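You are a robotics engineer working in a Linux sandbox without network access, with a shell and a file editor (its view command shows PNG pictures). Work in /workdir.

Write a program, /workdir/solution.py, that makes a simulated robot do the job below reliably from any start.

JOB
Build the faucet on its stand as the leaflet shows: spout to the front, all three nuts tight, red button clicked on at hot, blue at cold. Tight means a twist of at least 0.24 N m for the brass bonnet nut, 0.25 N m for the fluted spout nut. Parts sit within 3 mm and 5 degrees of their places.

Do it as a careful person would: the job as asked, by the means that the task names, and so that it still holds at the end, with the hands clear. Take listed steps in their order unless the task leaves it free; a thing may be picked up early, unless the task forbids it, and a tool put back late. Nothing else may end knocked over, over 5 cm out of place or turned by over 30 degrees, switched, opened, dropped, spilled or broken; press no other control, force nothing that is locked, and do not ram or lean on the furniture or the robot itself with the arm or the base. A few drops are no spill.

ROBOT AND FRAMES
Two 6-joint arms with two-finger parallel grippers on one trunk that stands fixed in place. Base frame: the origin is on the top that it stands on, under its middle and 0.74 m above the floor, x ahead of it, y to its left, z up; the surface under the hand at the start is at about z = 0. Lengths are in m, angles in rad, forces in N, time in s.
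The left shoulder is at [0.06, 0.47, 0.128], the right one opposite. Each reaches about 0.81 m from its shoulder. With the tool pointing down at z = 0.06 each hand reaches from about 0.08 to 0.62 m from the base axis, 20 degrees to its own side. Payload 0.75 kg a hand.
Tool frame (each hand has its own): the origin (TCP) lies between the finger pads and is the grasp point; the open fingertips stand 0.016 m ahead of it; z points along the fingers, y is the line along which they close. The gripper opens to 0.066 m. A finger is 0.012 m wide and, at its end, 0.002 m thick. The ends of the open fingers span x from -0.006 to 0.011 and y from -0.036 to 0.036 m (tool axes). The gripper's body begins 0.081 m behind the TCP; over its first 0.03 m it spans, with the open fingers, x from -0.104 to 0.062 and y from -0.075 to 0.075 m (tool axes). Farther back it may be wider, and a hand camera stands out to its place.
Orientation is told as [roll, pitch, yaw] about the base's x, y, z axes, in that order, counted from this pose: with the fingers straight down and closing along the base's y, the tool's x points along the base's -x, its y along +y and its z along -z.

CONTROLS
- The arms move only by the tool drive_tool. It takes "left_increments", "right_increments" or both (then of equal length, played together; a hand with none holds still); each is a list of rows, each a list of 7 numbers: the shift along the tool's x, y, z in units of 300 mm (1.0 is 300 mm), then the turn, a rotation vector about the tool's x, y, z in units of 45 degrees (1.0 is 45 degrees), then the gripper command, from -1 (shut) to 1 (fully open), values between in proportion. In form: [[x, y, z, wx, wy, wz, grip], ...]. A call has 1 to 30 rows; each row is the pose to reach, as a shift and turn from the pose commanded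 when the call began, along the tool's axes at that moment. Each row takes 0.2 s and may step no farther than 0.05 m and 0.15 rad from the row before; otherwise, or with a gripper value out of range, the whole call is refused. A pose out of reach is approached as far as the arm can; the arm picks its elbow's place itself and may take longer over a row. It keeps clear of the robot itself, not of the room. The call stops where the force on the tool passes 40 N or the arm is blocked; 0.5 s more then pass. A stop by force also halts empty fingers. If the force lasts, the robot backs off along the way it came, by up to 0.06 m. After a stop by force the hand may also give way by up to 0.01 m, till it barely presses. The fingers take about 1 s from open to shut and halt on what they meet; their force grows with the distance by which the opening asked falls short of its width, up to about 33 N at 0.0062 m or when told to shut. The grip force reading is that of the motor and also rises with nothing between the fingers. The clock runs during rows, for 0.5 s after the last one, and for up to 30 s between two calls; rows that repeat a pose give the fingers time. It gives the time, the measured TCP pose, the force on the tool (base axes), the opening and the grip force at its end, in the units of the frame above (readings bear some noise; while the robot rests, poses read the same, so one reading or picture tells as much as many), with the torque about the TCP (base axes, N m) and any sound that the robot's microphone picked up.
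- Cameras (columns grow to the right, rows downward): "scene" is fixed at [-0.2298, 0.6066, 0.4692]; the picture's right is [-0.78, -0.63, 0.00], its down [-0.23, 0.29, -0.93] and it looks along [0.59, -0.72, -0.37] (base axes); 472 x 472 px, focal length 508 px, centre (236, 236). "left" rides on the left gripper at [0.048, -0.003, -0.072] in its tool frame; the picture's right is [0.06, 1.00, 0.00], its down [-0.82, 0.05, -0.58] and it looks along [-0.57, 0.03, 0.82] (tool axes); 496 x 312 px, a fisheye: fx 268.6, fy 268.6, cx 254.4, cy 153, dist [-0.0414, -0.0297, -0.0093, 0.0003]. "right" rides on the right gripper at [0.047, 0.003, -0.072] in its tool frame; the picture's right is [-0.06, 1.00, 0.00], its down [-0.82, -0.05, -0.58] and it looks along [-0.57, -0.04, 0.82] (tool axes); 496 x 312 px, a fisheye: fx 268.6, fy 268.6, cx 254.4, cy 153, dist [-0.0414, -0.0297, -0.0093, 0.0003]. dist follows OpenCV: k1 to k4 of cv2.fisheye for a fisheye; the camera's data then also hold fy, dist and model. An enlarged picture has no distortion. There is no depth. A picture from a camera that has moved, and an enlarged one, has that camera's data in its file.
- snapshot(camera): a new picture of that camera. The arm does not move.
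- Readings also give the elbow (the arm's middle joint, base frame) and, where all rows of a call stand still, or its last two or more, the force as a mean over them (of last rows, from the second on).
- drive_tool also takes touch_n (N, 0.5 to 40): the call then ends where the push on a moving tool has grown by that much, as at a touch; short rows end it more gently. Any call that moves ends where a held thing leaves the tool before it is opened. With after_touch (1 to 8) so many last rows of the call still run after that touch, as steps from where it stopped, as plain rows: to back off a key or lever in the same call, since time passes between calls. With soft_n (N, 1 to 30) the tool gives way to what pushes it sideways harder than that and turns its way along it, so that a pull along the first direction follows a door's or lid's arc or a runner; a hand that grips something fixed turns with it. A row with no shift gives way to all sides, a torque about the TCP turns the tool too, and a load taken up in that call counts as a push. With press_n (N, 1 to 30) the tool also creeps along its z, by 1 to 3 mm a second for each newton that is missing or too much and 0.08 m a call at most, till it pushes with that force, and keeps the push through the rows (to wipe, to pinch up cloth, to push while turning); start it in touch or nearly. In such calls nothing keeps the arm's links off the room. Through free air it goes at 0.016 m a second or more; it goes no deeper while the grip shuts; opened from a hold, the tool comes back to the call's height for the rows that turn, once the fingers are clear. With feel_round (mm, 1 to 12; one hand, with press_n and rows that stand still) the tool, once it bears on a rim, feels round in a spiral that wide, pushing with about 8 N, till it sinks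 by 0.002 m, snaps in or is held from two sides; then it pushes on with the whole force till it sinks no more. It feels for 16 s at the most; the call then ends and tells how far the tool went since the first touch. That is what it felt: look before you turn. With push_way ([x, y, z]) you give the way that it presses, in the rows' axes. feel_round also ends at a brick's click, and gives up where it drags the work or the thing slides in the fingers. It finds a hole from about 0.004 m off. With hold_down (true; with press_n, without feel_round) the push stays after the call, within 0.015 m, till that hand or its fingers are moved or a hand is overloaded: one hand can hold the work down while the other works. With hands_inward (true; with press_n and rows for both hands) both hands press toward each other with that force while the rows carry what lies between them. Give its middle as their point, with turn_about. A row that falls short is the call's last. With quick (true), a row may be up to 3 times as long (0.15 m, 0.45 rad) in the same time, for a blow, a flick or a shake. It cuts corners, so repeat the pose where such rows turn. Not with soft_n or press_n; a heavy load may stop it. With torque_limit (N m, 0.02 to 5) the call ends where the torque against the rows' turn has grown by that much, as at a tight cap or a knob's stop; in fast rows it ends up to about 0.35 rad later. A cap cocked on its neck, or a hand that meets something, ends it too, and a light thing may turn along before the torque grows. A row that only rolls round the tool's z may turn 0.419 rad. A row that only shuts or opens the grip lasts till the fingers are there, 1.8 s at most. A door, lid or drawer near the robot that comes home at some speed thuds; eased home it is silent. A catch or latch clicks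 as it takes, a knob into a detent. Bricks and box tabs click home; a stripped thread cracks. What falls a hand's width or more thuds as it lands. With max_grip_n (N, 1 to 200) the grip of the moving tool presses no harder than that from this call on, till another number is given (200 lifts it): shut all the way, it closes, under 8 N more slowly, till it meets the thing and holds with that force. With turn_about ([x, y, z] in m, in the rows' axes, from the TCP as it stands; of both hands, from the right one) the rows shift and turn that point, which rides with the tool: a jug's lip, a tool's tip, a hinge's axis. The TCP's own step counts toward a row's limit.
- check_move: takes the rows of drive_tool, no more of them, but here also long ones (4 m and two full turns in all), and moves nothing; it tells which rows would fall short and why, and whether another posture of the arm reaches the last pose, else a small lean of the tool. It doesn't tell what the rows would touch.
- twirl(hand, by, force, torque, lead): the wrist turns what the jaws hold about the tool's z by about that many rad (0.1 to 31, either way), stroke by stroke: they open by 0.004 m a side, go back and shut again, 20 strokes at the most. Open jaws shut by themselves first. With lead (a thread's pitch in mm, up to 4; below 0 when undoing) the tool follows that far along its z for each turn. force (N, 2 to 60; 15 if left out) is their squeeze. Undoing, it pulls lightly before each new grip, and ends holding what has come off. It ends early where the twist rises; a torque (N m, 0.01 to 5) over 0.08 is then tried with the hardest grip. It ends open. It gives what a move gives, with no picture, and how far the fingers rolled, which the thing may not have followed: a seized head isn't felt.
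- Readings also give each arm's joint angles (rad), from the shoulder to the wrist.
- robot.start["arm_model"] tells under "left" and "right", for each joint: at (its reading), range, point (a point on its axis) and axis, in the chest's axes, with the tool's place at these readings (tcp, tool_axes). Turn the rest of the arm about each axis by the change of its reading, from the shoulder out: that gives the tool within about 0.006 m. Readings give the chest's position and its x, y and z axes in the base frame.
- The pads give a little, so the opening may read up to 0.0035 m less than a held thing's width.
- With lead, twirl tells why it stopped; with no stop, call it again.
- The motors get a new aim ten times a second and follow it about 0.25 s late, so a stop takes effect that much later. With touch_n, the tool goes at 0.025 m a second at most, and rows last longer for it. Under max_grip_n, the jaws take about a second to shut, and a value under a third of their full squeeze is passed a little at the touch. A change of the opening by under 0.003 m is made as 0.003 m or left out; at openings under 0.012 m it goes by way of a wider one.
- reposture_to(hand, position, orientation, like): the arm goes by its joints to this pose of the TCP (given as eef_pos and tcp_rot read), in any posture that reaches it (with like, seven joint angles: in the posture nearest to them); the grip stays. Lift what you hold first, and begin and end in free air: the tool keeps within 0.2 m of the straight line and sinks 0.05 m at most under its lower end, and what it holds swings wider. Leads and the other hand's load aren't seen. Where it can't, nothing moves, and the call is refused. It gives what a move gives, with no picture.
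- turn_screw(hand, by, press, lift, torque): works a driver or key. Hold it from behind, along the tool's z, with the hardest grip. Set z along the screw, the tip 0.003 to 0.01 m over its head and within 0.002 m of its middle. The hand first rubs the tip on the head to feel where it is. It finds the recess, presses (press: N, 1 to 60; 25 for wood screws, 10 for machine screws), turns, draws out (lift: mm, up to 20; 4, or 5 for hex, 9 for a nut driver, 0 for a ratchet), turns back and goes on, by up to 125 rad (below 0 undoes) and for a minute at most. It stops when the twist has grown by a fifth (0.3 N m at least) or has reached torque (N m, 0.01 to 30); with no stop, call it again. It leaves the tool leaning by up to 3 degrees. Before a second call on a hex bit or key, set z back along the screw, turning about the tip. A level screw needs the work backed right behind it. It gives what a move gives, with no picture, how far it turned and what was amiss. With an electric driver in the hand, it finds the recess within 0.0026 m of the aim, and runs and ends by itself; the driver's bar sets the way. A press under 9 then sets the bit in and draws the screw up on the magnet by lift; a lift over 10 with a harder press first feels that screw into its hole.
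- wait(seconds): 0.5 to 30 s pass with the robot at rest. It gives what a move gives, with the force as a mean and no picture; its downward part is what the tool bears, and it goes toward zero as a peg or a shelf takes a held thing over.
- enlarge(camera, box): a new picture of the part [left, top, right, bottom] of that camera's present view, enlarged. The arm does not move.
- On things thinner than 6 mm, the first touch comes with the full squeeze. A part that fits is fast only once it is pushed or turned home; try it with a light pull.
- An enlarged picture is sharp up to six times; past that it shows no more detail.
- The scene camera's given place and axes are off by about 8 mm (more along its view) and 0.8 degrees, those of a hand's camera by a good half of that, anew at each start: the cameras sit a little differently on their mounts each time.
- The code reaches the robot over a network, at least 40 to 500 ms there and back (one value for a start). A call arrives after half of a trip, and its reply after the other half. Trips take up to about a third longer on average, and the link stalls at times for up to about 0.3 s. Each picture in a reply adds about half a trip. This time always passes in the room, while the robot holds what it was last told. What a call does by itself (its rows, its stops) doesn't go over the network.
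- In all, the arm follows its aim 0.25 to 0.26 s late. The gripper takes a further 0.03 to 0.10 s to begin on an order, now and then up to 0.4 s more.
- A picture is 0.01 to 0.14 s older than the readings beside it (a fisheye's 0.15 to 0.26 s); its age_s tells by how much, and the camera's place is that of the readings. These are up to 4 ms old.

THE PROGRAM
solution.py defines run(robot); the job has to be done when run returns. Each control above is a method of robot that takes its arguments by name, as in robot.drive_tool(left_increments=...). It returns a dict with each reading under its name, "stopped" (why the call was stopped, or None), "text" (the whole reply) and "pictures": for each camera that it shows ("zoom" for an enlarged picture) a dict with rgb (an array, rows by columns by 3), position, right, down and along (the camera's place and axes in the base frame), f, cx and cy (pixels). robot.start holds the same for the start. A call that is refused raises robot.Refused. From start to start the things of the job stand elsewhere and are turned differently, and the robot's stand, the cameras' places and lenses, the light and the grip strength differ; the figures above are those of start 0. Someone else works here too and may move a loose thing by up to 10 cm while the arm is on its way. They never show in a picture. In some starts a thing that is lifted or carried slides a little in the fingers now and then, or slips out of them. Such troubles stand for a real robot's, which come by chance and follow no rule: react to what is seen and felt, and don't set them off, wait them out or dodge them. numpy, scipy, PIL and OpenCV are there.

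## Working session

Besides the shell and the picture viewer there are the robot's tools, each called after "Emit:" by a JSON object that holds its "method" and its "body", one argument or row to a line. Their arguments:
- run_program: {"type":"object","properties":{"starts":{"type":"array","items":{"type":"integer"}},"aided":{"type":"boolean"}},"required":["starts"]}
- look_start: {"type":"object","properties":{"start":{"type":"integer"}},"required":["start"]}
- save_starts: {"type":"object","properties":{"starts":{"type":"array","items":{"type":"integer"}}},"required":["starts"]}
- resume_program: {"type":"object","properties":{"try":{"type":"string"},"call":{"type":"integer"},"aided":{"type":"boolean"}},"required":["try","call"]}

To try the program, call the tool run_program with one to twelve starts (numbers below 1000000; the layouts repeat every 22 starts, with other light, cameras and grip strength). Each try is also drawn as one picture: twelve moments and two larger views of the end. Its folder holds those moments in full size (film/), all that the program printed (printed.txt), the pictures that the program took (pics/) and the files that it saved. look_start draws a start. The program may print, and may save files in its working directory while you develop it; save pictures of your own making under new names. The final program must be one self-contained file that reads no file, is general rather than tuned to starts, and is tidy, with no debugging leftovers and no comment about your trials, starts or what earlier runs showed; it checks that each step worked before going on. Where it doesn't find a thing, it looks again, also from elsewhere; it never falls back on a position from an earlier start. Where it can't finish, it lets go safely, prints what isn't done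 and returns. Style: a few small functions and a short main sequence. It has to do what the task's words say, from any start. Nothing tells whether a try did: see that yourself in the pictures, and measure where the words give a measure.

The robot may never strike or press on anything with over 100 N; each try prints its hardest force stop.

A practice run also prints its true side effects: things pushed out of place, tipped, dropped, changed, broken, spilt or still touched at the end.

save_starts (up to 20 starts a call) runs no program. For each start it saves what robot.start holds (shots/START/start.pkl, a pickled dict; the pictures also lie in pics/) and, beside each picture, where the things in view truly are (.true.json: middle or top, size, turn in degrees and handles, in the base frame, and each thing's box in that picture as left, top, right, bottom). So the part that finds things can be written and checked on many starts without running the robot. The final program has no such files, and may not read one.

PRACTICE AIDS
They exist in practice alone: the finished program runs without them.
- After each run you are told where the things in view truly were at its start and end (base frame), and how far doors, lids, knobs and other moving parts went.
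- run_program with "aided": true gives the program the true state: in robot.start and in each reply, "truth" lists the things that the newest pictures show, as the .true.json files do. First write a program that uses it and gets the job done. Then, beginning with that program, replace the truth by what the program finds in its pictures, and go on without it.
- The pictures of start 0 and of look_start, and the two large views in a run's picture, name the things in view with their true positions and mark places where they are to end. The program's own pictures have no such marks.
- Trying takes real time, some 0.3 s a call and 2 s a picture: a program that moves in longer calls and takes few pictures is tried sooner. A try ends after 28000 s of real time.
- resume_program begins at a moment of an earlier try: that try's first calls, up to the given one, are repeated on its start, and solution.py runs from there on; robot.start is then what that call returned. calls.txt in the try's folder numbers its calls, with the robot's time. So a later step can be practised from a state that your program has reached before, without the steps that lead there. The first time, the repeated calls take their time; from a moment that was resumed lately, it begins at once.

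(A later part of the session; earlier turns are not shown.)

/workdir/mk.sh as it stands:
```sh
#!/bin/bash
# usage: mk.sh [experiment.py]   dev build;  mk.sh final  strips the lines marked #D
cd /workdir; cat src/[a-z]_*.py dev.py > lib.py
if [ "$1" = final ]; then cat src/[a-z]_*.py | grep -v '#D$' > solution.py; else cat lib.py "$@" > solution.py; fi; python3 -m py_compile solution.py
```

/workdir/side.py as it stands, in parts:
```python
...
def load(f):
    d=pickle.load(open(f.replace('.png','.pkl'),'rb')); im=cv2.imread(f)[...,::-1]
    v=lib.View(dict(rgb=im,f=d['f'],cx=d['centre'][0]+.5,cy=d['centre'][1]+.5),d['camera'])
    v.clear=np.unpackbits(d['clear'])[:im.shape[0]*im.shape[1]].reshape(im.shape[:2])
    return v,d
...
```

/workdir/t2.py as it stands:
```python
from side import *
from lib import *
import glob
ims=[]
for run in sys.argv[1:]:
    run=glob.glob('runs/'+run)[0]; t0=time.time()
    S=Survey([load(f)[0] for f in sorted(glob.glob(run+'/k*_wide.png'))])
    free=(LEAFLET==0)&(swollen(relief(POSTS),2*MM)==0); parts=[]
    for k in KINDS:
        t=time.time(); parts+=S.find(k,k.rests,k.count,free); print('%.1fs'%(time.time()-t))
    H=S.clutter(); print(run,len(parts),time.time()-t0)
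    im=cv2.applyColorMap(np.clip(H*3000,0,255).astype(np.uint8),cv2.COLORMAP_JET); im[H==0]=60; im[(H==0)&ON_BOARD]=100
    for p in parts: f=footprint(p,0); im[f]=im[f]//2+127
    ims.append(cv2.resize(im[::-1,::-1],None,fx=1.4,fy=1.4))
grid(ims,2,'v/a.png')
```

```bash
cd /workdir && cat ex.py; cat lg sh.sh; ls runs | tail -20
```

```text
P = lambda x, y, z, yaw=0: pose(np.array([x, y, z]) * MM, turn(yaw * UP))
def lattice(reach, step, *axes):
    ticks = np.arange(-round(reach / step), round(reach / step) + 1) * step
    return np.stack(np.meshgrid(*[ticks] * len(axes)), -1).reshape(-1, len(axes)) @ np.array(axes, float)

def calibrate(robot):
    L, R = Hand(robot, 'left'), Hand(robot, 'right')
    L.move(pose([0.22, 0.33, 0.27], pointing(-0.5)))
    R.move(pose([0.33, -0.15, 0.28], pointing(0)))
    v = R.picture([20, 0, 490, 200])
    L.kit = R.kit = find_kit(v)
    for h, sg in ((R, -1), (L, 1)):
        if h is L:
            L.errors[14:18] = R.errors[14:18]
        for y, z, yaw, lean in ((0.15, 0.22, 0, 0), (0.15, 0.22, 0.7, 0), (0.28, 0.2, 1.5, 0), (0.25, 0.16, -0.5, 0), (0.2, 0.15, 0.3, 0.35), (0.25, 0.14, 1.0, 0.3), (0.22, 0.14, 0, 0)):
            if h is L: y = max(y, 0.22)
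            h.move(pose([0.0, sg * y, z], pointing(-sg * yaw, lean)))
            v = h.locate()
            log(h.side, 'share %.2f' % v.share, 'innov', mm(h.innov), 'cam', mm(h.errors[8:14]))
        for y, z, yaw, lean in ((0.28, 0.14, 0.5, 0), (0.25, 0.16, -0.5, 0)):
            h.move(pose([0.0, sg * y, z], pointing(-sg * yaw, lean)))
            v = h.find_fingertips()
            log('tips share %.2f' % v.share, mm(h.innov), 'seat', mm(gap(h.mount, h.seat)))
        h.move(pose([-0.05, sg * 0.35, 0.27], pointing(-sg * 0.5)))
    return L, R

def snap(view, shape, place, shifts, doubt):
    pts, along, _ = shape.outline(placed(invert(place), view.eye))
    pts, along = placed(place, pts), along @ place[:3, :3].T
    px = view.f * np.linalg.norm(shifts[1] - shifts[0]) / np.linalg.norm(place[:3, 3] - view.eye)
    score = view.agreement(pts, along, shifts, max(0.5, round(px) / 2))
    start = np.r_[shifts[score.argmax()], 0, 0, 0]
    step, info, share = fit(view, shape.outline, lambda s: invert(nudged(place, s)) @ view.camera, doubt, start, farthest=2 * px + 2)
    return nudged(place, step), share, score.max()

def pick(h, tag, shape, place, width, low, yaw, lean=0, shut=0, radius=0.03, x=2 * MM, spare=14 * MM):
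    rot = pointing(yaw, lean)
    top = max(s.profile[:, 1].max() for s in shape.solids[:1])
    def grasp(place): return pose(place[:3, 3] + UP * (low + 5 * MM * np.sin(abs(lean))) - rot @ [x, 0, TIP], rot)
    hover = raised(grasp(place), top - low + 0.012)
    h.opening = OPEN
    h.move(pose([*h.tool[:2, 3], 0.18], h.tool[:3, :3]), pose([*hover[:2, 3], 0.17], rot), hover)
    h.locate()
    v = h.close_up(place[:3, 3] + UP * top / 2, radius)
    p2, share, score = snap(v, shape, place, lattice(6 * MM, 0.5 * MM, [1, 0, 0], [0, 1, 0]), spread(4 * MM, 4 * MM, 0.03 * MM, 0.002, 0.002, 0.002))
    keep_fit(v, tag + '_pre', shape, p2)
    log(tag, 'at', p2[:3, 3] * 1000, 'share %.2f score %.2f' % (share, score))
    h.opening = min(OPEN, width + spare)
    goal = grasp(p2)
    h.move(raised(goal, top - low + 0.004), pace=4 * MM)
    h.move(goal, pace=4 * MM)
    log('  grasp miss', mm(gap(h.tool, goal)))
    before = h.tool
    h.jaws(shut); h.send([h.order] * 3)
    log('  shut: width', h.width, 'grip', h.reply[h.side + '_grasp_force'], 'moved', mm(gap(before, h.tool)))
    grip = invert(h.tool) @ p2
    log('  grip', grip[:3, 3] * 1000); grip[1, 3] = 0
    h.move(raised(h.tool, 0.02), pace=5 * MM, press=0)
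    h.move(raised(h.tool, 0.03))
    in_hand(h, tag, shape, grip, radius)
    return grip

def in_hand(h, tag, shape, grip, radius=0.03, reach=3 * MM):
    top = max(s.profile[:, 1].max() for s in shape.solids[:1])
    v = h.close_up(placed(h.tool @ grip, UP * top * 0.7), radius)
    v.camera = h.seat
    g2, share, score = snap(v, shape, grip, lattice(reach, 0.4 * MM, [1, 0, 0], [0, 0, 1]), spread(2 * MM, 0.4 * MM, 2 * MM, 0.005, 0.03, 0.005))
    keep_fit(v, tag + '_held', shape, g2, width=h.width)
    log('  held', mm(gap(grip, g2)), 'share %.2f score %.2f' % (share, score), 'width', h.width)
    return g2

def over(h, tag, shape, grip, seat, entry, yaw, radius=0.03, off=(0, 0), high=0.17):
    g0 = h.tool @ grip
    rot = turn((yaw - np.arctan2(-h.tool[1, 0], -h.tool[0, 0])) * UP) @ g0[:3, :3]
    rot = turn(np.arctan2(rot[1, 0], rot[0, 0]) * UP)
    tgt = lambda z: pose([seat[0] + off[0], seat[1] + off[1], z], rot) @ invert(grip)
    h.move(raised(h.tool, high - 0.025 - g0[2, 3]), tgt(max(high - 0.025, entry + 0.012)), tgt(entry + 0.012))
    h.locate()
    h.move(tgt(entry + 0.003), pace=3 * MM)
    log('  over', mm(gap(h.tool, tgt(entry + 0.003))))
    return tgt(entry + 0.003)

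def say(h, grip, tag):
    p = h.tool @ grip
    log('  %s part' % tag, p[:3, 3] * 1000, 'tilt', np.degrees(p[:2, 2]), 'F', h.force, 'w', h.width, h.reply['stopped'] or '')

def down(h):
    return np.clip(2 * np.linalg.solve(h.true_forward(h.angles)[1], [0, 0, -1, 0, 0, 0]), -1, 1)

def sink(h, grip, aim, most, step=3 * MM, force=0, until=0):
    while force <= most:
        z = h.tool[2, 3]
        a = h.angles_for(pose([*aim[:2, 3], z - step], aim[:3, :3]))
        ok = h.send([(h.order + (o := a + h.lead(a, down(h), force))) / 2, o])
        say(h, grip, 'F %2d' % force)
        if not ok or (h.tool @ grip)[2, 3] < until or h.force[2] > 34: break
        went = z - h.tool[2, 3]
        force = max(0, force + 4 * (went < step / 2) - 2 * (went > 1.5 * step))

def wiggle(h, grip, aim, radius, press=5):
    z = h.tool[2, 3] - 1 * MM
    goals = [pose([aim[0, 3] + r * np.cos(t), aim[1, 3] + r * np.sin(t), z], aim[:3, :3]) for t, r in zip(np.arange(12) * np.pi / 4, np.r_[np.linspace(0.5, 1, 2), np.ones(8), 0.5, 0] * radius)]
    h.follow([h.angles_for(g) for g in goals], press, down(h))
    say(h, grip, 'wiggle %.1f' % (radius * 1000))

def insert(h, grip, aim, entry, most, step=3 * MM):
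    for radius in (0, 1.2, 2.2, 3.2):
        if radius: wiggle(h, grip, aim, radius * MM)
        sink(h, grip, aim, 4, step, until=entry - 2.5 * MM)
        if (h.tool @ grip)[2, 3] < entry - 1.5 * MM: break
    sink(h, grip, aim, most, step)

def let_go(h, tag, shape, grip, opening, name=None):
    p = h.tool @ grip
    h.follow([h.angles], 0)
    h.jaws(opening)
    h.move(raised(h.tool, 0.015), pace=5 * MM, press=0); h.opening = OPEN
    h.move(raised(h.tool, max(0.02, 0.155 - h.tool[2, 3])))
    h.locate()
    top = max(s.profile[:, 1].max() for s in shape.solids[:1])
    v = h.close_up(p[:3, 3] + UP * top / 2, 0.04)
    p2, share, score = snap(v, shape, p, lattice(3 * MM, 0.75 * MM, [1, 0, 0], [0, 1, 0], [0, 0, 1]), spread(2 * MM, 2 * MM, 3 * MM, 0.02, 0.02, 0.02))
    keep_fit(v, tag + '_set', shape, p2)
    log(tag, 'set', p2[:3, 3] * 1000, 'share %.2f' % share, true_near(h.robot, name or tag, p[:3, 3]))

def stem(h, y, yaw):
    h.opening = OPEN
    h.move(raised(h.tool, 0.17 - h.tool[2, 3]), pose([0, y, 0.17], pointing(yaw)), pose([0, y, 0.155], pointing(yaw)))
    h.locate()
    v = h.close_up(np.array([0, y, 0.112]), 0.02)
    p, share, score = snap(v, STEM, pose([0, y, 0.102]), lattice(4 * MM, 0.3 * MM, [1, 0, 0], [0, 1, 0]), spread(3 * MM, 3 * MM, 0.1 * MM, 0.02, 0.02, 0.001))
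    keep_fit(v, 'stem', STEM, p)
    tip = placed(p, 0.02 * UP)
    log('stem tip', tip * 1000, 'share %.2f' % share, np.degrees(p[:2, 2]))
    return tip

def about(centre, angle, tool):
    return pose([*centre, 0], turn(angle * UP)) @ pose([-centre[0], -centre[1], 0]) @ tool

def spin(h, centre, angle, press, steps=6, limit=0.04):
    t0 = h.tool
    for k in range(1, steps + 1):
        z = h.tool[2, 3]; n = int(abs(angle) / steps / 0.12) + 1
        path = []
        for j in range(1, n + 1):
            t = about(centre, angle * (k - 1 + j / n) / steps, t0); t[2, 3] = z - 0.2 * MM * j / n
            path.append(h.angles_for(t))
        ok = h.follow(path, press)
        behind = path[-1][5] - h.angles[5]
        if behind > 0.014 or k == steps or not ok: log('  spin %4.0f' % np.degrees(angle * k / steps), h.tool[:3, 3] * 1000, 'F', h.force, 'Mz', h.reply[h.side + '_moment'][2], 'behind %.0f' % (behind * 1000), 'q6 %.2f' % h.angles[5], 'w', h.width, '' if ok else h.reply['stopped'])
        if not ok or behind > limit: return False
    return True

def regrip(h, centre, back, z, wide):
    h.follow([h.angles], 0)
    h.jaws(wide)
    n = int(back / 1.0) + 1
    h.move(*[pose([*centre, z], turn(back * (k + 1) / n * UP) @ level(h.tool[:3, :3])) for k in range(n)])
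    b = h.tool
    h.jaws(0); h.send([h.order] * 2)
    if 0: log('  regrip at', b[:3, 3] * 1000, '->', mm(gap(b, h.tool)), 'w', h.width, 'q6 %.2f' % h.angles[5])
def level(rot):
    return pointing(np.arctan2(-rot[1, 0], -rot[0, 0]))
#!/bin/bash
d=$(ls -d /workdir/runs/${1:-*}* | tail -1); echo $d; sed 's/  */ /g; s/\[ /[/g' $d/dev.log | cut -c1-${2:-220}
#!/bin/bash
# usage: sh.sh run cols scale  -> montage of the overlays and wide pictures of a run
cd /workdir; d=$(ls -d runs/$1* | tail -1)
python3 - "$d" "${2:-4}" "${3:-0.7}" "${4:-}" <<'P'
import sys,glob,os,re
from PIL import Image, ImageDraw
d,cols,s,pat=sys.argv[1],int(sys.argv[2]),float(sys.argv[3]),sys.argv[4]
ims=[]
for f in sorted(glob.glob(d+'/k*.png')):
    if pat and not re.search(pat,os.path.basename(f)): continue
    o=d+'/o'+os.path.basename(f)[1:-4]+'.jpg'
    m=Image.open(o) if os.path.exists(o) else Image.open(f).rotate(180)
    m=m.convert('RGB').resize((int(m.width*s),int(m.height*s)),Image.LANCZOS); ImageDraw.Draw(m).text((3,3),os.path.basename(f),fill=(255,255,0)); ims.append(m)
w=max(m.width for m in ims); h=max(m.height for m in ims); cols=min(cols,len(ims))
W=Image.new('RGB',(w*cols,h*((len(ims)+cols-1)//cols)))
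for i,m in enumerate(ims): W.paste(m,(w*(i%cols),h*(i//cols)))
W.save('v/a.png'); print(len(ims),'pictures')
P
030_start0
031_start0
032_start0
033_start0
034_start0
035_start0
035_start2
036_start0
037_start0
038_start0
039_start0
040_start0
041_start0
042_start0
043_start0
044_start0
044_start13
044_start2
044_start7
045_start0
```

```bash
cd /workdir && ./mk.sh && python3 t2.py 044_start0 044_start13 044_start2 044_start7 2>&1 | grep -v '^[0-9.]*s$' | cut -c1-100 | awk '{printf "%s%s", $0, (NR%2?" | ":"\n")}'; cat side.py; cat e6.py | head -60
```

```text
   found deck plate 0.56 (120.0 0.0 12.0 y0 t0.0)  |    found seal ring 0.65 (150.0 -246.0 20.0 y0 t0.0) 
   found seal ring 0.64 (150.0 -316.0 20.0 y0 t0.0)  |    found red button 0.64 (92.0 266.0 12.0 y0 t0.0) 
   found blue button 0.72 (92.0 200.0 12.0 y0 t0.0)  |    found gasket 0.59 (-44.0 252.0 20.4 y0 t0.0) 
   found gasket 0.58 (-44.0 -252.0 20.4 y0 t0.0)  |    found diverter 0.39 (96.0 -250.0 12.0 y0 t0.0) 
   found cartridge 0.43 (-44.0 -196.0 12.0 y0 t0.0)  |    found cartridge 0.42 (-44.0 194.0 12.0 y0 t0.0) 
   found bonnet nut 0.47 (-38.0 326.0 12.0 y10 t0.0)  |    found bonnet nut 0.46 (-38.0 -316.0 12.0 y0 t0.0) 
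   found dome 0.55 (26.0 208.0 12.0 y0 t0.0)  |    found dome 0.51 (28.0 -208.0 12.0 y0 t0.0) 
   found handle 0.32 (40.0 -298.0 12.0 y0 t0.0)  |    found handle 0.32 (40.0 298.0 12.0 y0 t0.0) 
   found spout 0.44 (148.0 170.0 13.0 y90 t3.0)  |    found spout 0.22 (162.0 -134.0 17.0 y92 t15.0) SPARE
   found spout nut 0.38 (110.0 -180.0 12.0 y0 t0.0)  | runs/044_start0 18 24.45275330543518
   found deck plate 0.54 (120.0 0.0 12.0 y0 t0.0)  |    found seal ring 0.64 (150.0 -246.0 20.0 y0 t0.0) 
   found seal ring 0.61 (152.0 -316.0 20.0 y0 t0.0)  |    found red button 0.63 (92.0 266.0 12.0 y0 t0.0) 
   found red button 0.37 (-42.0 96.0 42.5 y0 t0.0) SPARE |    found blue button 0.68 (94.0 220.0 12.0 y0 t0.0) 
   found gasket 0.57 (-44.0 -252.0 20.4 y0 t0.0)  |    found gasket 0.55 (-44.0 252.0 20.4 y0 t0.0) 
   found diverter 0.32 (150.0 -286.0 18.5 y150 t90.0)  |    found cartridge 0.44 (-44.0 196.0 12.0 y0 t0.0) 
   found cartridge 0.44 (-44.0 -196.0 12.0 y0 t0.0)  |    found bonnet nut 0.44 (-38.0 -316.0 12.0 y0 t0.0) 
   found bonnet nut 0.43 (-56.0 322.0 12.0 y10 t0.0)  |    found dome 0.50 (26.0 208.0 12.0 y0 t0.0) 
   found dome 0.44 (26.0 -208.0 12.0 y0 t0.0)  |    found handle 0.33 (-102.0 250.0 0.0 y6 t0.0) 
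   found handle 0.29 (40.0 -298.0 12.0 y0 t0.0)  |    found spout 0.44 (150.0 172.0 13.0 y90 t3.0) 
   found spout 0.22 (154.0 -138.0 15.7 y90 t11.0) SPARE |    found spout nut 0.36 (110.0 -180.0 12.0 y0 t0.0) 
runs/044_start13 18 25.90512990951538 |    found deck plate 0.55 (120.0 0.0 12.0 y0 t0.0) 
   found seal ring 0.67 (150.0 -246.0 20.0 y0 t0.0)  |    found seal ring 0.61 (150.0 -316.0 20.0 y0 t0.0) 
   found red button 0.64 (92.0 266.0 12.0 y0 t0.0)  |    found blue button 0.71 (92.0 200.0 12.0 y0 t0.0) 
   found gasket 0.61 (-44.0 -252.0 20.4 y0 t0.0)  |    found gasket 0.57 (-44.0 252.0 20.4 y0 t0.0) 
   found diverter 0.30 (192.0 -320.0 0.0 y0 t0.0)  |    found cartridge 0.45 (-44.0 -196.0 12.0 y0 t0.0) 
   found cartridge 0.45 (-44.0 194.0 12.0 y0 t0.0)  |    found bonnet nut 0.48 (-38.0 -316.0 12.0 y0 t0.0) 
   found bonnet nut 0.48 (-42.0 322.0 12.0 y10 t0.0)  |    found dome 0.52 (26.0 208.0 12.0 y0 t0.0) 
   found dome 0.52 (26.0 -210.0 12.0 y0 t0.0)  |    found handle 0.35 (-112.0 218.0 0.0 y42 t0.0) 
   found handle 0.32 (46.0 -324.0 12.0 y66 t0.0)  |    found spout 0.44 (150.0 170.0 14.3 y88 t7.0) 
   found spout nut 0.43 (110.0 -180.0 12.0 y0 t0.0)  | runs/044_start2 18 21.57694935798645
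   found deck plate 0.54 (120.0 0.0 12.0 y0 t0.0)  |    found deck plate 0.30 (152.0 -244.0 12.0 y178 t0.0) SPARE
   found seal ring 0.64 (150.0 -246.0 20.0 y0 t0.0)  |    found seal ring 0.63 (150.0 -316.0 20.0 y0 t0.0) 
   found red button 0.64 (92.0 266.0 12.0 y0 t0.0)  |    found blue button 0.68 (76.0 230.0 12.0 y0 t0.0) 
   found gasket 0.58 (-44.0 -252.0 20.4 y0 t0.0)  |    found gasket 0.58 (-44.0 252.0 20.4 y0 t0.0) 
   found diverter 0.29 (194.0 -318.0 0.0 y0 t0.0)  |    found cartridge 0.48 (94.0 170.0 12.0 y0 t0.0) 
   found cartridge 0.45 (-16.0 -198.0 12.0 y0 t0.0)  |    found bonnet nut 0.51 (-18.0 302.0 12.0 y20 t0.0) 
   found bonnet nut 0.44 (-38.0 -316.0 12.0 y0 t0.0)  |    found dome 0.52 (28.0 208.0 12.0 y0 t0.0) 
   found dome 0.50 (44.0 -216.0 12.0 y0 t0.0)  |    found handle 0.40 (40.0 388.0 0.0 y42 t0.0) 
   found handle 0.33 (66.0 -316.0 12.0 y36 t0.0)  |    found spout 0.46 (150.0 172.0 13.0 y90 t3.0) 
   found spout 0.23 (164.0 -136.0 17.0 y88 t15.0) SPARE |    found spout nut 0.38 (110.0 -180.0 12.0 y0 t0.0) 
runs/044_start7 18 21.759798526763916 | import sys, pickle, numpy as np, cv2
import lib
def load(f):
    d=pickle.load(open(f.replace('.png','.pkl'),'rb')); im=cv2.imread(f)[...,::-1]
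    v=lib.View(dict(rgb=im,f=d['f'],cx=d['centre'][0]+.5,cy=d['centre'][1]+.5),d['camera'])
    v.clear=np.unpackbits(d['clear'])[:im.shape[0]*im.shape[1]].reshape(im.shape[:2])
    return v,d
def side(f,half,z0,z1,P=None,size=490):
    v,d=load(f); P=d['P'] if P is None else np.array(P)*1e-3
    out=lib.unit((P-v.eye)*[1,1,0]); right=np.cross(out,lib.UP)
    s=size/max(2*half,z1-z0)
    u=(np.arange(size)-size/2)/s; z=z1-np.arange(size)/s
    pts=P*[1,1,0]+u[None,:,None]*1e-3*right+z[:,None,None]*1e-3*lib.UP
    im=np.ascontiguousarray(v.colours(v.pixels(pts)).astype(np.uint8)[...,::-1]); g=im.copy()
    for k in range(-100,200,5):
        c=(0,255,255) if k%10==0 else (255,255,255)
        x=int(round(size/2+k*s)); y=int(round((z1-k)*s))
        cv2.line(g,(x,0),(x,size),c,1); cv2.line(g,(0,y),(size,y),c,1)
    im=cv2.addWeighted(im,.7,g,.3,0)
    for k in range(-100,200,10):
        cv2.putText(im,str(k),(2,int((z1-k)*s)-2),0,.4,(0,255,0)); cv2.putText(im,str(k),(int(size/2+k*s)+2,size-4),0,.4,(0,255,0))
    cv2.putText(im,f.split('/')[-1],(200,12),0,.45,(0,255,0))
    return im
def grid(ims,cols,out):
    while len(ims)%cols: ims.append(np.zeros_like(ims[0]))
    cv2.imwrite(out,np.vstack([np.hstack(ims[i:i+cols]) for i in range(0,len(ims),cols)]))

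def run(robot):
    rng = np.random.default_rng(1); D = []
    L, R = Hand(robot, 'left'), Hand(robot, 'right')
    L.move(pose([0.22, 0.4, 0.27], pointing(-0.5)), free=False)
    R.move(pose([0.22, -0.4, 0.27], pointing(0.5)), free=False)
    for h, sg in ((R, -1), (L, 1)):
        def go(kind, path, rest):
            a0 = h.angles; h.follow(path, rest=rest, free=False)
            D.append((h.side, kind, a0, np.array(path), h.order.copy(), h.angles.copy(), h.force.copy()))
        for i in range(14):
            for t in range(100):
                g = pose([rng.uniform(0.2, 0.52), sg * rng.uniform(0.05, 0.42), rng.uniform(0.17, 0.22)], pointing(rng.uniform(-1.5, 1.5), rng.choice([0, 0, 0.15])))
                try: p = h.path([raised(g, 0.03), g], 30 * MM); break
                except Trouble: pass
            go('far', p, 1)
            a = p[-1]; up = h.angles_for(raised(g, 0.012)) - a
            for j in range(4):
                s = np.where(abs(up) > 0.006, np.sign(up), rng.choice([-1, 1], 6)); off = s * np.maximum(abs(up), 0.02)
                n = [1, 3][j % 2]
                go('near%d' % n, [a + off] * 2 + [a + off * (1 - (k + 1) / n) for k in range(n)], 1)
            for j in range(3):
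                go('down', [h.angles_for(raised(g, -0.004 * (j + 1)))], 1)
        h.move(pose([0.22, sg * 0.4, 0.27], pointing(-sg * 0.5)), free=False)
    pickle.dump(D, open('lag.pkl', 'wb'))
```

View /workdir/start0/pics/000_scene.png

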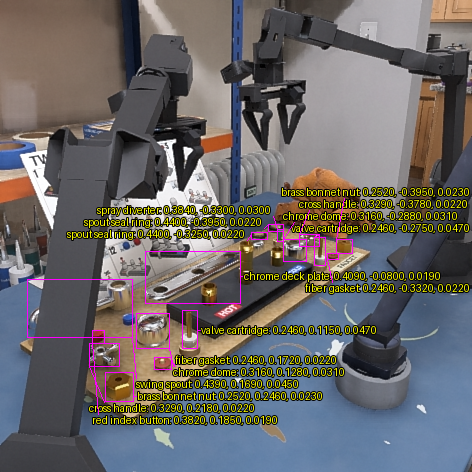

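View /workdir/v/a.png

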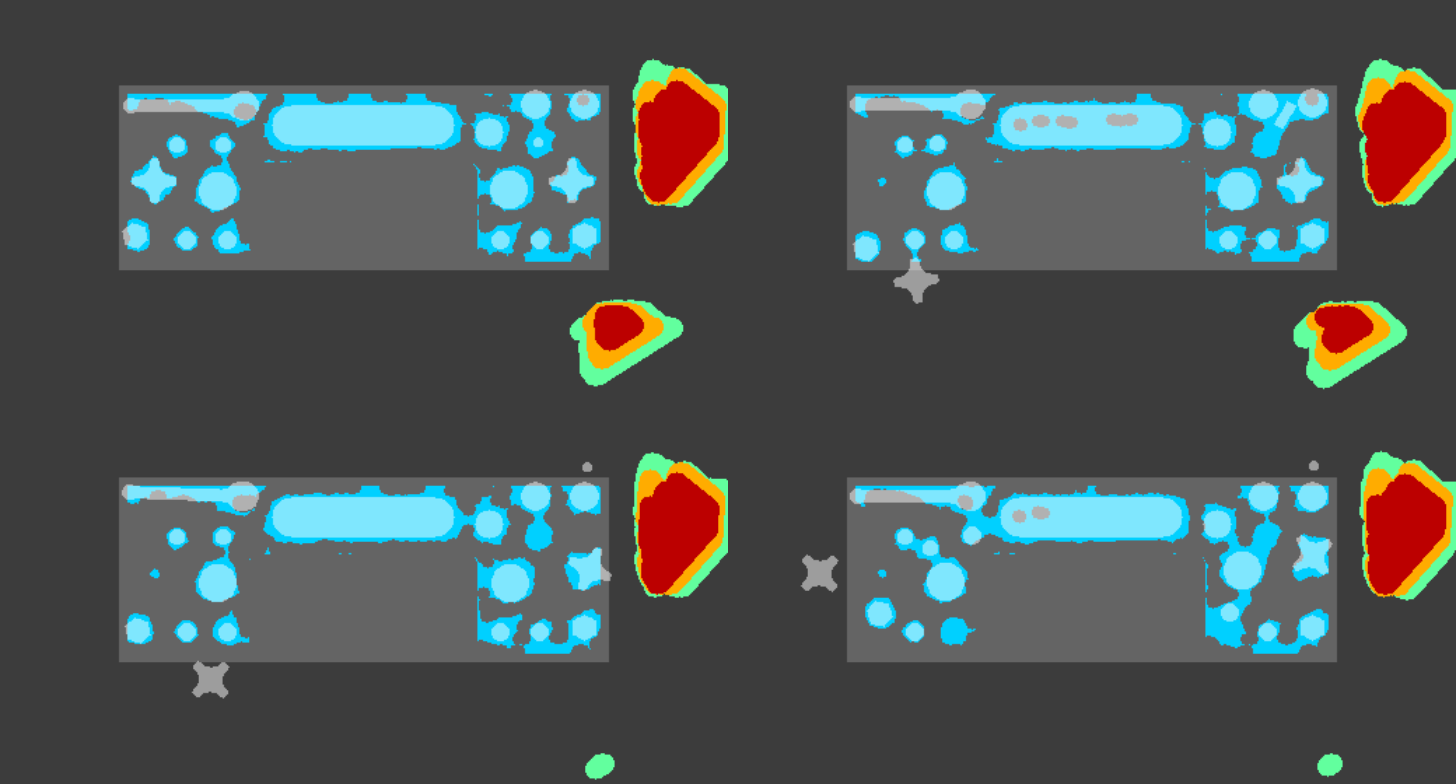

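```bash
cd /workdir && ls shots; ls runs/044_start0 | head -40; python3 - <<'P'
import json,glob
for f in sorted(glob.glob('shots/0/pics/*.true.json')):
    d=json.load(open(f)); print(f); print(json.dumps(d)[:1500]); break
P
```

```text
0
1
10
11
12
13
14
15
16
17
18
19
2
20
21
22
23
24
25
26
27
3
4
44
45
5
6
7
8
9
calls.txt
cp_cal.pkl
dev.log
film
film.png
k001_right_wide.pkl
k001_right_wide.png
k002_right_half.pkl
k002_right_half.png
k003_right_half.pkl
k003_right_half.png
k004_right_wide.pkl
k004_right_wide.png
k005_right_half.pkl
k005_right_half.png
k006_right_half.pkl
k006_right_half.png
k007_right_wide.pkl
k007_right_wide.png
k008_right_half.pkl
k008_right_half.png
k009_right_half.pkl
k009_right_half.png
k010_right_wide.pkl
k010_right_wide.png
k011_right_half.pkl
k011_right_half.png
k012_right_half.pkl
k012_right_half.png
k013_right_wide.pkl
k013_right_wide.png
k014_right_half.pkl
k014_right_half.png
k015_right_half.pkl
k015_right_half.png
k016_right_wide.pkl
k016_right_wide.png
k017_right_half.pkl
k017_right_half.png
k018_right_half.pkl
shots/0/pics/000_left.true.json
{"time_s": 0.0, "things": [{"name": "chrome deck plate", "centre": [0.409, -0.08, 0.019], "size": [0.26, 0.056, 0.014], "yaw": -90.0, "tilt": 0, "foot_top_z": [0.012, 0.026], "box": [57, 39, 241, 107]}, {"name": "valve cartridge", "centre": [0.246, 0.115, 0.047], "size": [0.024, 0.024, 0.07], "yaw": -90.0, "tilt": 0, "foot_top_z": [0.012, 0.082], "box": [299, -63, 332, -40]}, {"name": "fiber gasket", "centre": [0.246, 0.172, 0.022], "size": [0.025, 0.025, 0.003], "yaw": -90.0, "tilt": 0, "foot_top_z": [0.02, 0.023], "box": [342, -51, 370, -28]}, {"name": "chrome dome", "centre": [0.316, 0.128, 0.031], "size": [0.05, 0.05, 0.038], "yaw": -90.0, "tilt": 0, "foot_top_z": [0.012, 0.05], "box": [288, -19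, 343, 29]}, {"name": "cross handle", "centre": [0.329, 0.218, 0.022], "size": [0.062, 0.062, 0.02], "yaw": -90.0, "tilt": 0, "foot_top_z": [0.012, 0.032], "box": [355, 0, 406, 56]}, {"name": "spout seal ring", "centre": [0.44, -0.325, 0.022], "size": [0.039, 0.039, 0.004], "yaw": -90.0, "tilt": 0, "foot_top_z": [0.02, 0.024], "box": [18, 92, 34, 118]}, {"name": "valve cartridge", "centre": [0.246, -0.275, 0.047], "size": [0.024, 0.024, 0.07], "yaw": -90.0, "tilt": 0, "foot_top_z": [0.012, 0.082], "box": [15, -18, 46, 21]}, {"name": "fiber gasket", "centre": [0.246, -0.332, 0.022], "size": [0.025, 0.025, 0.003], "yaw": -90.0, "tilt": 0, "foot_top_z": [0.02, 0.023], "box": [16, 3, 27, 20]}, {"name": "chrome dome", "centre": [0.316, -0.288, 0.031], "size": [0.05, 0.05, 0.038], "yaw":
```

```bash
cd /workdir && for d in runs/0[1-4]*; do [ -f $d/dev.log ] && echo $d $(grep -o '^[a-z0-9_]* at' $d/dev.log | sort -u | tr '\n' ' ') $(wc -l < $d/dev.log); done; python3 - <<'P'
import json,glob
for s in range(22):
    T={}
    for f in sorted(glob.glob('shots/%d/pics/*.true.json'%s)):
        for t in json.load(open(f))['things']:
            T[(t['name'],tuple(t['centre']))]=t
    x0=0.289 if s in (0,1,3,6,8,10,12,13,15,17,18,19) else 0.389
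    print(s,[(t['name'],round((t['centre'][0]-x0)*1000),round((t['centre'][1]+.08)*1000),t['foot_top_z'],t['tilt']) for t in T.values() if t['tilt']>3.5])
P
```

```text
runs/010_start0 52
runs/010_start2 52
runs/011_start0 40
runs/011_start2 40
runs/012_start0 cartridge at plate at 46
runs/013_start0 18
runs/014_start0 cartridge at gasket at nut at 57
runs/015_start0 gasket at nut at 42
runs/016_start0 nut at 45
runs/017_start0 9
runs/018_start0 78
runs/019_start0 div at ring at 37
runs/020_start0 ring at 53
runs/021_start0 34
runs/022_start0 49
runs/023_start0 39
runs/024_start1 0
runs/024_start2 0
runs/024_start4 0
runs/025_start0 cap at ring at 104
runs/026_start0 75
runs/027_start0 22
runs/028_start0 22
runs/029_start0 32
runs/030_start0 5
runs/031_start0 ring at 36
runs/032_start0 12
runs/033_start0 10
runs/034_start0 24
runs/035_start0 0
runs/035_start2 0
runs/036_start0 19
runs/037_start0 14
runs/038_start0 31
runs/039_start0 cap at 28
runs/040_start0 dome at handle at 54
runs/041_start0 blue at 7
runs/042_start0 blue at 7
runs/043_start0 blue at 31
runs/044_start0 23
runs/044_start13 23
runs/044_start2 23
runs/044_start7 23
runs/045_start0 29
0 []
1 [('cross handle', -104, 321, [-0.004, 0.029], 12)]
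2 []
3 [('cross handle', -115, 313, [-0.003, 0.026], 8)]
4 [('cross handle', 30, 371, [-0.006, 0.031], 13)]
5 []
6 []
7 []
8 []
9 []
10 [('cross handle', -103, 278, [-0.004, 0.029], 12)]
11 [('cross handle', 32, 365, [-0.004, 0.029], 13)]
12 []
13 [('cross handle', -100, 249, [-0.005, 0.03], 13), ('spray diverter', 134, -276, [0.009, 0.028], 90)]
14 []
15 [('cross handle', -101, 251, [-0.005, 0.029], 13)]
16 []
17 []
18 []
19 []
20 []
21 []
```

```bash
cd /workdir && ./lg 012 130 | tail -34; ./lg 015 130 | head -30
```

```text
 aim z 84.4 part [0.36 -0.13 86.55] tilt [-0.11 0.21] F [1.8 1.6 2.3] w 0.0554 
 aim z 79.4 part [0.51 -0.54 80.93] tilt [-0.23 0.21] F [1.9 3.2 2.8] w 0.0554 
 aim z 74.4 part [0.6 0.07 76.35] tilt [-0.12 0.22] F [2.1 2.1 2.2] w 0.0554 
 aim z 69.4 part [0.36 -0.15 72.14] tilt [-0.24 0.22] F [3. 1.8 4.4] w 0.0554 
 aim z 64.4 part [0.68 -0.44 68.04] tilt [-0.24 0.22] F [2.3 1. 5.5] w 0.0554 
 aim z 59.4 part [0.93 -0.75 64.72] tilt [-0.36 0.21] F [1.5 0.4 13.1] w 0.0554 
 aim z 54.4 part [0.58 -0.62 58.01] tilt [-0.36 0.1 ] F [2.3 0.3 5. ] w 0.0554 
 aim z 49.4 part [0.56 -0.52 52.92] tilt [-0.25 0.11] F [1.3 -0.9 5.8] w 0.0554 
 aim z 44.4 part [0.88 0.19 48.52] tilt [-0.25 0.06] F [1.5 0.2 6.1] w 0.0554 
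 aim z 39.4 part [0.62 0.48 44.22] tilt [-0.26 0.07] F [3. 1.3 10.7] w 0.0554 
 aim z 36.0 part [0.55 0.44 44.08] tilt [-0.36 -0.16] F [4.5 3.9 16.6] w 0.0554 
plate set [0.27 3.3 47.89] share 0.43 ('plate', array([-1., 1., 49.]), 'z', [0.042, 0.056], 'yaw', -90.0, 'tilt', 0)
CHECKPOINT plate 79
cartridge at [-42.99 -195.5 11.68] share 0.64 score 0.67
 grasp miss [-0.58 0.06 -0.56 -0.05 0.22 -0.17]
 shut: width 0.0221 grip 32.9 moved [-0.29 -0.02 -0.59 -0.12 -0.01 -0.01]
 grip [2.44 0.14 35.96]
 held [0.63 -0.12 0.32 0.06 1.46 -0. ] share 0.73 score 0.50 width 0.0221
 held [0.14 -0. -0.03 -0.01 0.12 0. ] share 0.72 score 0.55 width 0.0221
 approach 1 [0.23 0.16 1.16 0.42 -0.05 -0.11]
CHECKPOINT cart_over 93
 aim z 73.0 part [0.15 -101.73 71.73] tilt [-0.08 0.38] F [1.3 0.9 4.8] w 0.0221 
 aim z 69.0 part [0.33 -101.74 69.37] tilt [-0.18 0.08] F [3.4 2.4 12.6] w 0.0221 
 aim z 65.0 part [0.91 -101.45 67.62] tilt [-0.42 -0.09] F [2. 0.7 14.9] w 0.0221 
 aim z 61.0 part [1.38 -101.3 65.95] tilt [-0.64 -0.35] F [2.4 -0.4 18.9] w 0.0221 
 aim z 57.0 part [2.07 -100.18 64.76] tilt [-0.9 -0.73] F [2.3 0. 20.6] w 0.0221 
 aim z 53.0 part [3.23 -99.17 63.79] tilt [-1.13 -1.06] F [0.6 -2.2 23.9] w 0.0221 
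 aim z 49.0 part [3.8 -98.72 62.63] tilt [-1.36 -1.31] F [0.1 -3.5 30.2] w 0.0221 
 aim z 45.0 part [4.15 -98.4 61.18] tilt [-1.55 -1.53] F [-1.5 -2.9 32.6] w 0.0221 
 aim z 41.0 part [4.59 -98.18 59.73] tilt [-1.74 -1.74] F [-2.7 -5.6 36.1] w 0.0221 
 aim z 37.0 part [4.91 -97.61 57.46] tilt [-2.01 -2.04] F [-1.7 -7. 34.5] w 0.0219 
 aim z 36.0 part [5.06 -97.57 56.94] tilt [-2.08 -2.13] F [-3.8 -8.5 34.3] w 0.0219 
cartridge set [3.19 -99.18 60.94] share 0.47 ('cartridge', array([3., -98., 98.]), 'z', [0.062, 0.135], 'yaw', -44.0, 'tilt', 8)
CHECKPOINT cart 110
/workdir/runs/015_start0
stem tip [1.43 -99.82 122. ] share 0.33 [-0.94 0.05]
stem tip [1.55 -99.51 121.99] share 0.35 [-0.63 1.15]
stem tip [1.42 -99.8 122. ] share 0.64 [-0.24 1.09]
gasket at [-43.17 -252.64 20.46] share 0.82 score 0.47
 grasp miss [0.15 -0.68 0.51 0.03 -0.24 0.13]
 shut: width 0.0237 grip 33.1 moved [-0.1 -0.1 -0.3 -0. -0. -0. ]
 grip [1.7 -0.58 13.19]
 held [0.16 -0.13 0.35 0.08 0. 0. ] share 0.87 score 0.40 width 0.0237
 held [0.22 -0.13 0.26 0.02 0.45 0. ] share 0.66 score 0.30 width 0.0237
 approach 2 [0.3 -0.06 2.48 0.12 0.11 -0.18]
CHECKPOINT gasket_over 141
 aim z 120.6 part [1.79 -99.14 121.48] tilt [-0.26 -0.05] F [-0.5 -1.9 4. ] w 0.0237 
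 aim z 115.6 part [2.42 -99.2 120.44] tilt [-0.37 -0.18] F [0.8 1. 12.3] w 0.0237 
 aim z 110.6 part [2.61 -98.56 118.68] tilt [-0.6 -0.44] F [1.6 -0.1 19.5] w 0.0237 
 aim z 105.6 part [2.75 -98.94 115.54] tilt [-0.72 -0.57] F [0.5 -0.2 19.3] w 0.0237 
 aim z 100.6 part [2.61 -99. 112.28] tilt [-0.91 -0.78] F [-1.1 -2.3 19.2] w 0.0237 
 aim z 95.6 part [2.94 -98.96 108.2 ] tilt [-0.92 -0.61] F [-1.4 -4.1 20.4] w 0.0237 
 aim z 90.6 part [2.93 -99.18 103.22] tilt [-0.86 -0.51] F [-2.5 -6.1 21.2] w 0.0237 
 aim z 85.6 part [2.85 -99.5 97.03] tilt [-0.82 -0.46] F [-3.6 -6.9 22.3] w 0.0237 
 aim z 80.6 part [2.67 -99.81 92.63] tilt [-0.83 -0.45] F [-2.3 -5.8 20.9] w 0.0237 
 aim z 79.0 part [2.62 -99.71 89.91] tilt [-0.9 -0.55] F [-2.5 -5. 20.5] w 0.0237 
gasket set [0.85 -100.3 89.57] share 0.56 ('gasket', array([1., -100., 91.]), 'z', [0.089, 0.093], 'yaw', -44.0, 'tilt', 1)
stem tip [1.67 -99.18 122. ] share 0.64 [-0.18 0.99]
CHECKPOINT gasket 160
nut at [-37.2 -315.44 11.41] share 0.46 score 0.30
 grasp miss [0.38 -0.58 -0.69 -0.28 -0.21 0.12]
 shut: width 0.0311 grip 32.9 moved [0.7 -0.45 -0.23 -0.17 -0.24 0.05]
 grip [0.33 -0.17 22.46]
 held [-1.36 -0.25 1.88 0.06 -1.08 -0.06] share 0.40 score 0.27 width 0.0311
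```

```bash
cd /workdir && ./lg 040 130;  ./lg 043 130; ./lg 038 130
```

```text
/workdir/runs/040_start0
stem tip [0.11 -101.03 122. ] share 0.64 [-0.1 1.07]
dome at [26.82 -208.14 12.01] share 0.35 score 0.40
 grasp miss [-0.14 -0.12 -0.88 -0.19 0.04 -0.08]
 shut: width 0.049 grip 32.7 moved [0.47 -1.01 -0.6 -0.25 -0.08 -0.47]
 grip [1.67 0.9 26.27]
 held [0.54 -0.4 -1.02 0.54 0.3 -0. ] share 0.42 score 0.37 width 0.049
 over [-0.76 0.16 -1.81 0.08 0.11 0.1 ]
 F 0 part [0.9 -101.38 123.59] tilt [-0.11 -0.03] F [-0.3 0.1 2.2] w 0.049 
 F 0 part [0.45 -101.49 119.12] tilt [-0.01 0.15] F [1.5 1.1 4. ] w 0.049 
 F 0 part [0.48 -101.96 114.44] tilt [0.09 0.27] F [0.2 1.5 3.3] w 0.049 
 F 0 part [1.03 -101.43 110.4 ] tilt [-0.02 0.16] F [1.7 1.6 3.5] w 0.049 
 F 0 part [0.82 -101.76 105.89] tilt [-0.03 0.16] F [1. 1.4 4.8] w 0.049 
 F 0 part [1.52 -100.89 101.18] tilt [-0.03 0.17] F [0.2 1. 5.2] w 0.049 
 F 0 part [1.08 -101.11 96.38] tilt [0.02 0.18] F [0.8 1.5 5.6] w 0.049 
 F 0 part [1. -101.45 91.86] tilt [-0.04 0.18] F [0.9 0.6 5.1] w 0.049 
 F 0 part [0.44 -101.76 88.58] tilt [0.07 0.19] F [-1. 0.8 7.5] w 0.049 
 F 0 part [-0.09 -101.79 84.68] tilt [0.12 0.2 ] F [0.9 0.6 5. ] w 0.049 
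 F 0 part [0.19 -101.77 80.32] tilt [-0.05 0.08] F [-0.3 1.6 3.8] w 0.049 
 F 0 part [0.03 -101.69 76.14] tilt [0.06 0.09] F [0.5 1.1 4.6] w 0.049 
 F 0 part [-0.01 -102.04 71.11] tilt [-0.07 0.1 ] F [-0.1 1.1 3.9] w 0.049 
 F 0 part [0. -101.92 66.24] tilt [0.09 0.23] F [-0.9 0.5 3.9] w 0.049 
 F 0 part [0.2 -102.15 61.54] tilt [0.09 0.23] F [-2.2 0. 6.2] w 0.049 
 F 0 part [0.19 -102.25 56.88] tilt [-0.09 0.12] F [0.5 1.8 4.3] w 0.049 
 F 0 part [0.29 -102.06 55.78] tilt [-0.09 0.12] F [-0.8 1.2 17.5] w 0.049 
 F 4 part [0.44 -101.99 55.24] tilt [-0.2 -0.06] F [-0.5 0.6 19.2] w 0.049 
 F 8 part [0.39 -102.05 54.81] tilt [-0.31 -0.17] F [-2.1 -1.7 22.6] w 0.049 
 F 12 part [0.78 -101.95 54.21] tilt [-0.31 -0.17] F [-3. -2.4 22.4] w 0.049 
dome set [2.26 -101.41 55.76] share 0.40 ('dome', array([-1., -101., 75.]), 'z', [0.056, 0.094], 'yaw', -90.0, 'tilt', 0)
CHECKPOINT dome 722
stem tip [0.46 -101.16 122. ] share 0.60 [0.73 -0.45]
handle at [40.09 -297.92 12. ] share 0.31 score 0.36
 grasp miss [-0.25 -0.06 -0.03 -0.17 0.04 0.27]
 shut: width 0.0232 grip 33.4 moved [-0.1 -0.1 -0.09 -0.04 0.04 0. ]
 grip [2.1 0.09 20.94]
 held [-1.12 -0.17 -0.06 0.27 -0.57 0.11] share 0.37 score 0.26 width 0.023
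 over [-0.66 0.56 -0.48 0.12 -0.06 -0.38]
CHECKPOINT handle_over 738
 F 0 part [0.42 -101.85 120.92] tilt [-0.08 0.02] F [1.3 0.4 4.9] w 0.023 
 F 0 part [0.03 -101.68 116.3 ] tilt [-0.08 0.03] F [0.1 0.3 4.4] w 0.023 
 F 0 part [-0.07 -101.92 111.59] tilt [-0.05 0.08] F [0.7 0.1 3.4] w 0.023 
 F 0 part [-0.16 -101.75 106.68] tilt [-0.06 0.09] F [0.9 1.7 3.4] w 0.023 
 F 0 part [-0.06 -101.87 102.36] tilt [-0.07 0.09] F [0.5 0.1 4.6] w 0.023 
 F 0 part [-0.25 -102. 98.24] tilt [-0.07 0.1 ] F [1. 0.5 3.5] w 0.023 
 F 0 part [0.05 -102.02 94.93] tilt [-0.08 0.1 ] F [0.6 -0.6 9.7] w 0.023 
 F 0 part [0.21 -101.86 94.78] tilt [-0.24 -0.06] F [-0.2 0.8 18.4] w 0.023 
 F 4 part [0.21 -101.86 94.68] tilt [-0.24 -0.06] F [-1.6 -0.6 23.2] w 0.023 
 F 8 part [0.24 -101.84 94.55] tilt [-0.32 -0.15] F [0.5 0.7 26.9] w 0.023 
 F 12 part [0.24 -101.74 94.45] tilt [-0.32 -0.14] F [-2.2 -3.2 25.7] w 0.023 
 F 16 part [0.3 -101.7 94.35] tilt [-0.23 -0.23] F [-1. 0.5 33.9] w 0.023 
 #751 drive_tool: stopped in row 2 (right hand): the force on the tool passed its limit at 42 N (the readings are from after the s
 F 20 part [0.33 -101.67 94.63] tilt [-0.31 -0.31] F [0.1 0.4 3.2] w 0.023 stopped in row 2 (right hand): the force on the tool pa
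CHECKPOINT handle_on 751
handle set [-0.83 -101.87 98.2 ] share 0.38 ('handle', array([-2., -101., 104.]), 'z', [0.094, 0.114], 'yaw', -90.0, 'tilt', 0)
CHECKPOINT handle 757
/workdir/runs/043_start0
blue at [92. 200.33 12. ] share 0.31 score 0.39
 grasp miss [1.42 -1.18 1.19 -0.28 -0.5 -0.22]
 shut: width 0.0196 grip 33.2 moved [0.38 -0.43 -0.09 -0.08 -0.19 -0.01]
 grip [0.71 0.53 17.72]
 held [0.75 -0.07 -2.38 -0.14 -0.58 -0. ] share 0.76 score 0.29 width 0.0196
 F 0 part [90.97 64.45 12.29] tilt [-1.22 1.27] F [-4.3 6.2 10.2] w 0.0196 
stem tip [0.38 -101.23 122. ] share 0.56 [0.32 -0.29]
blue at [92.67 63.37 12. ] share 0.32 score 0.35
 grasp miss [0.7 0.18 0.63 0.12 -0.15 0.11]
 shut: width 0.0198 grip 33.2 moved [-0.01 0.22 -0.38 0.05 0.17 0.05]
 grip [2.32 -0.65 19.24]
 held [-0.58 -0.06 -0.61 0.1 -0.68 -0.03] share 0.38 score 0.25 width 0.0198
 over [0.65 -0.62 -0.12 0.2 -0.09 0.15]
CHECKPOINT button_over 792
 F 0 part [-0.05 -100.57 123.19] tilt [0.01 0.11] F [0.9 0.9 4.4] w 0.0198 
 F 0 part [-0. -100.06 122.27] tilt [-0.07 0.03] F [0.3 0.7 9. ] w 0.0198 
 F 4 part [0.21 -99.67 122.24] tilt [-0.1 -0.18] F [1.3 4.3 17.1] w 0.0198 
 wiggle 1.2 part [-0.99 -102.61 116.84] tilt [0.55 0.54] F [8.6 14. -0.9] w 0.0198 
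 F 0 part [-0.47 -101.87 115.43] tilt [0.08 0.02] F [-0.9 -0.7 14.9] w 0.0198 
 F 0 part [-0.38 -101.81 115.38] tilt [-0.11 -0.19] F [-3.9 -3.7 15.3] w 0.0198 
 F 4 part [-0.39 -101.74 115.27] tilt [-0.1 -0.36] F [-2.9 -3.3 16. ] w 0.0198 
 F 8 part [-0.5 -101.76 115.16] tilt [-0.08 -0.37] F [-1.4 -1.9 19.1] w 0.0198 
 #801 drive_tool: heard: snap
 F 12 part [-0.41 -102.47 114.27] tilt [-0.05 -0.09] F [-0.1 -0.8 22.3] w 0.0198 
 F 16 part [-0.48 -102.44 114.06] tilt [-0.12 -0.18] F [-1.9 -2.4 27.7] w 0.0198 
 F 20 part [-0.48 -102.33 113.86] tilt [-0.12 -0.19] F [-2.3 -5.4 25.9] w 0.0198 
 F 24 part [-0.67 -102.36 113.55] tilt [-0.13 -0.17] F [2. 1.9 30.1] w 0.0198 
 F 28 part [-0.76 -102.62 111.78] tilt [0.07 0.03] F [-0.5 -0.8 29.7] w 0.0198 
 F 28 part [-0.85 -102.63 111.57] tilt [0.06 0.03] F [0.5 0.5 34.3] w 0.0198 
blue set [-0.7 -102.73 116.3 ] share 0.54 ('blue', array([-2., -102., 121.]), 'z', [0.114, 0.128], 'yaw', -98.0, 'tilt', 0)
CHECKPOINT button 812
/workdir/runs/038_start0
on 0.0207 [0.08 0.24 117.59]
1.0 0.0 [0.11 0.2 117.54] [-7.9 -11. 2.4]
0.7 0.7 [0.52 0.46 117.55] [-6.6 -13.5 3.2]
0.0 1.0 [0.42 0.56 117.45] [4.2 4.7 16.9]
-0.7 0.7 [0.14 0.51 117.67] [7.7 12.1 6.3]
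-1.0 0.0 [0.14 0.43 117.56] [6.3 7.7 15.8]
-0.7 -0.7 [-0.29 -0.24 117.6 ] [-1.7 -1.8 5.5]
-0.0 -1.0 [-0.23 -0.26 117.49] [0.7 2.5 13.8]
0.7 -0.7 [-0.17 -0.33 117.53] [-7.4 -11. 2.5]
1.7 -0.0 [0.65 0.54 117.35] [-7.2 -10.6 2.8]
1.2 1.2 [0.74 0.68 117.34] [0.1 1.1 13.3]
0.0 1.7 [0.83 0.67 117.24] [1.4 -0.1 13.3]
-1.2 1.2 [0.12 0.59 117.59] [8.1 12.4 4.9]
-1.7 0.0 [-0.13 0.13 117.55] [9.5 12.3 3.3]
-1.2 -1.2 [-0.2 -0.16 117.7 ] [7.3 13. 0.5]
-0.0 -1.7 [-0.07 -0.49 117.53] [-5.4 -9.5 1.7]
1.2 -1.2 [0.1 -0.38 117.59] [-6.7 -10.2 2.9]
2.4 -0.0 [0.96 0.24 117.5 ] [-6.2 -10.5 2.8]
1.7 1.7 [1.48 0.51 117.36] [-7.5 -16. 3.2]
0.0 2.4 [1.04 0.89 117.6 ] [6.1 10.2 3. ]
-1.7 1.7 [0.34 1.02 117.58] [9.4 12.4 5.3]
-2.4 0.0 [-0.31 0.35 117.54] [9.8 12.7 2.8]
-1.7 -1.7 [-0.26 -0.38 117.59] [8.3 14.9 3.9]
-0.0 -2.4 [-0.17 -0.65 117.48] [0.1 2.5 8.3]
1.7 -1.7 [0.07 -0.8 117.36] [-8. -10.8 1.7]
 F 0 part [0.04 -0.7 117.37] tilt [0.15 -0.13] F [0.5 3.1 13.1] w 0.0207 
on 0.0207 [0.04 -0.7 117.37]
CHECKPOINT on 583
off 0.0173 [0.8 0.14 117.5 ]
('ring', array([-1., 1., 105.]), 'z', [0.102, 0.109], 'yaw', -21.0, 'tilt', 4) ('swing', array([-78., 1., 92.]), 'z', [0.05, 0.135
CHECKPOINT ring2 590
```

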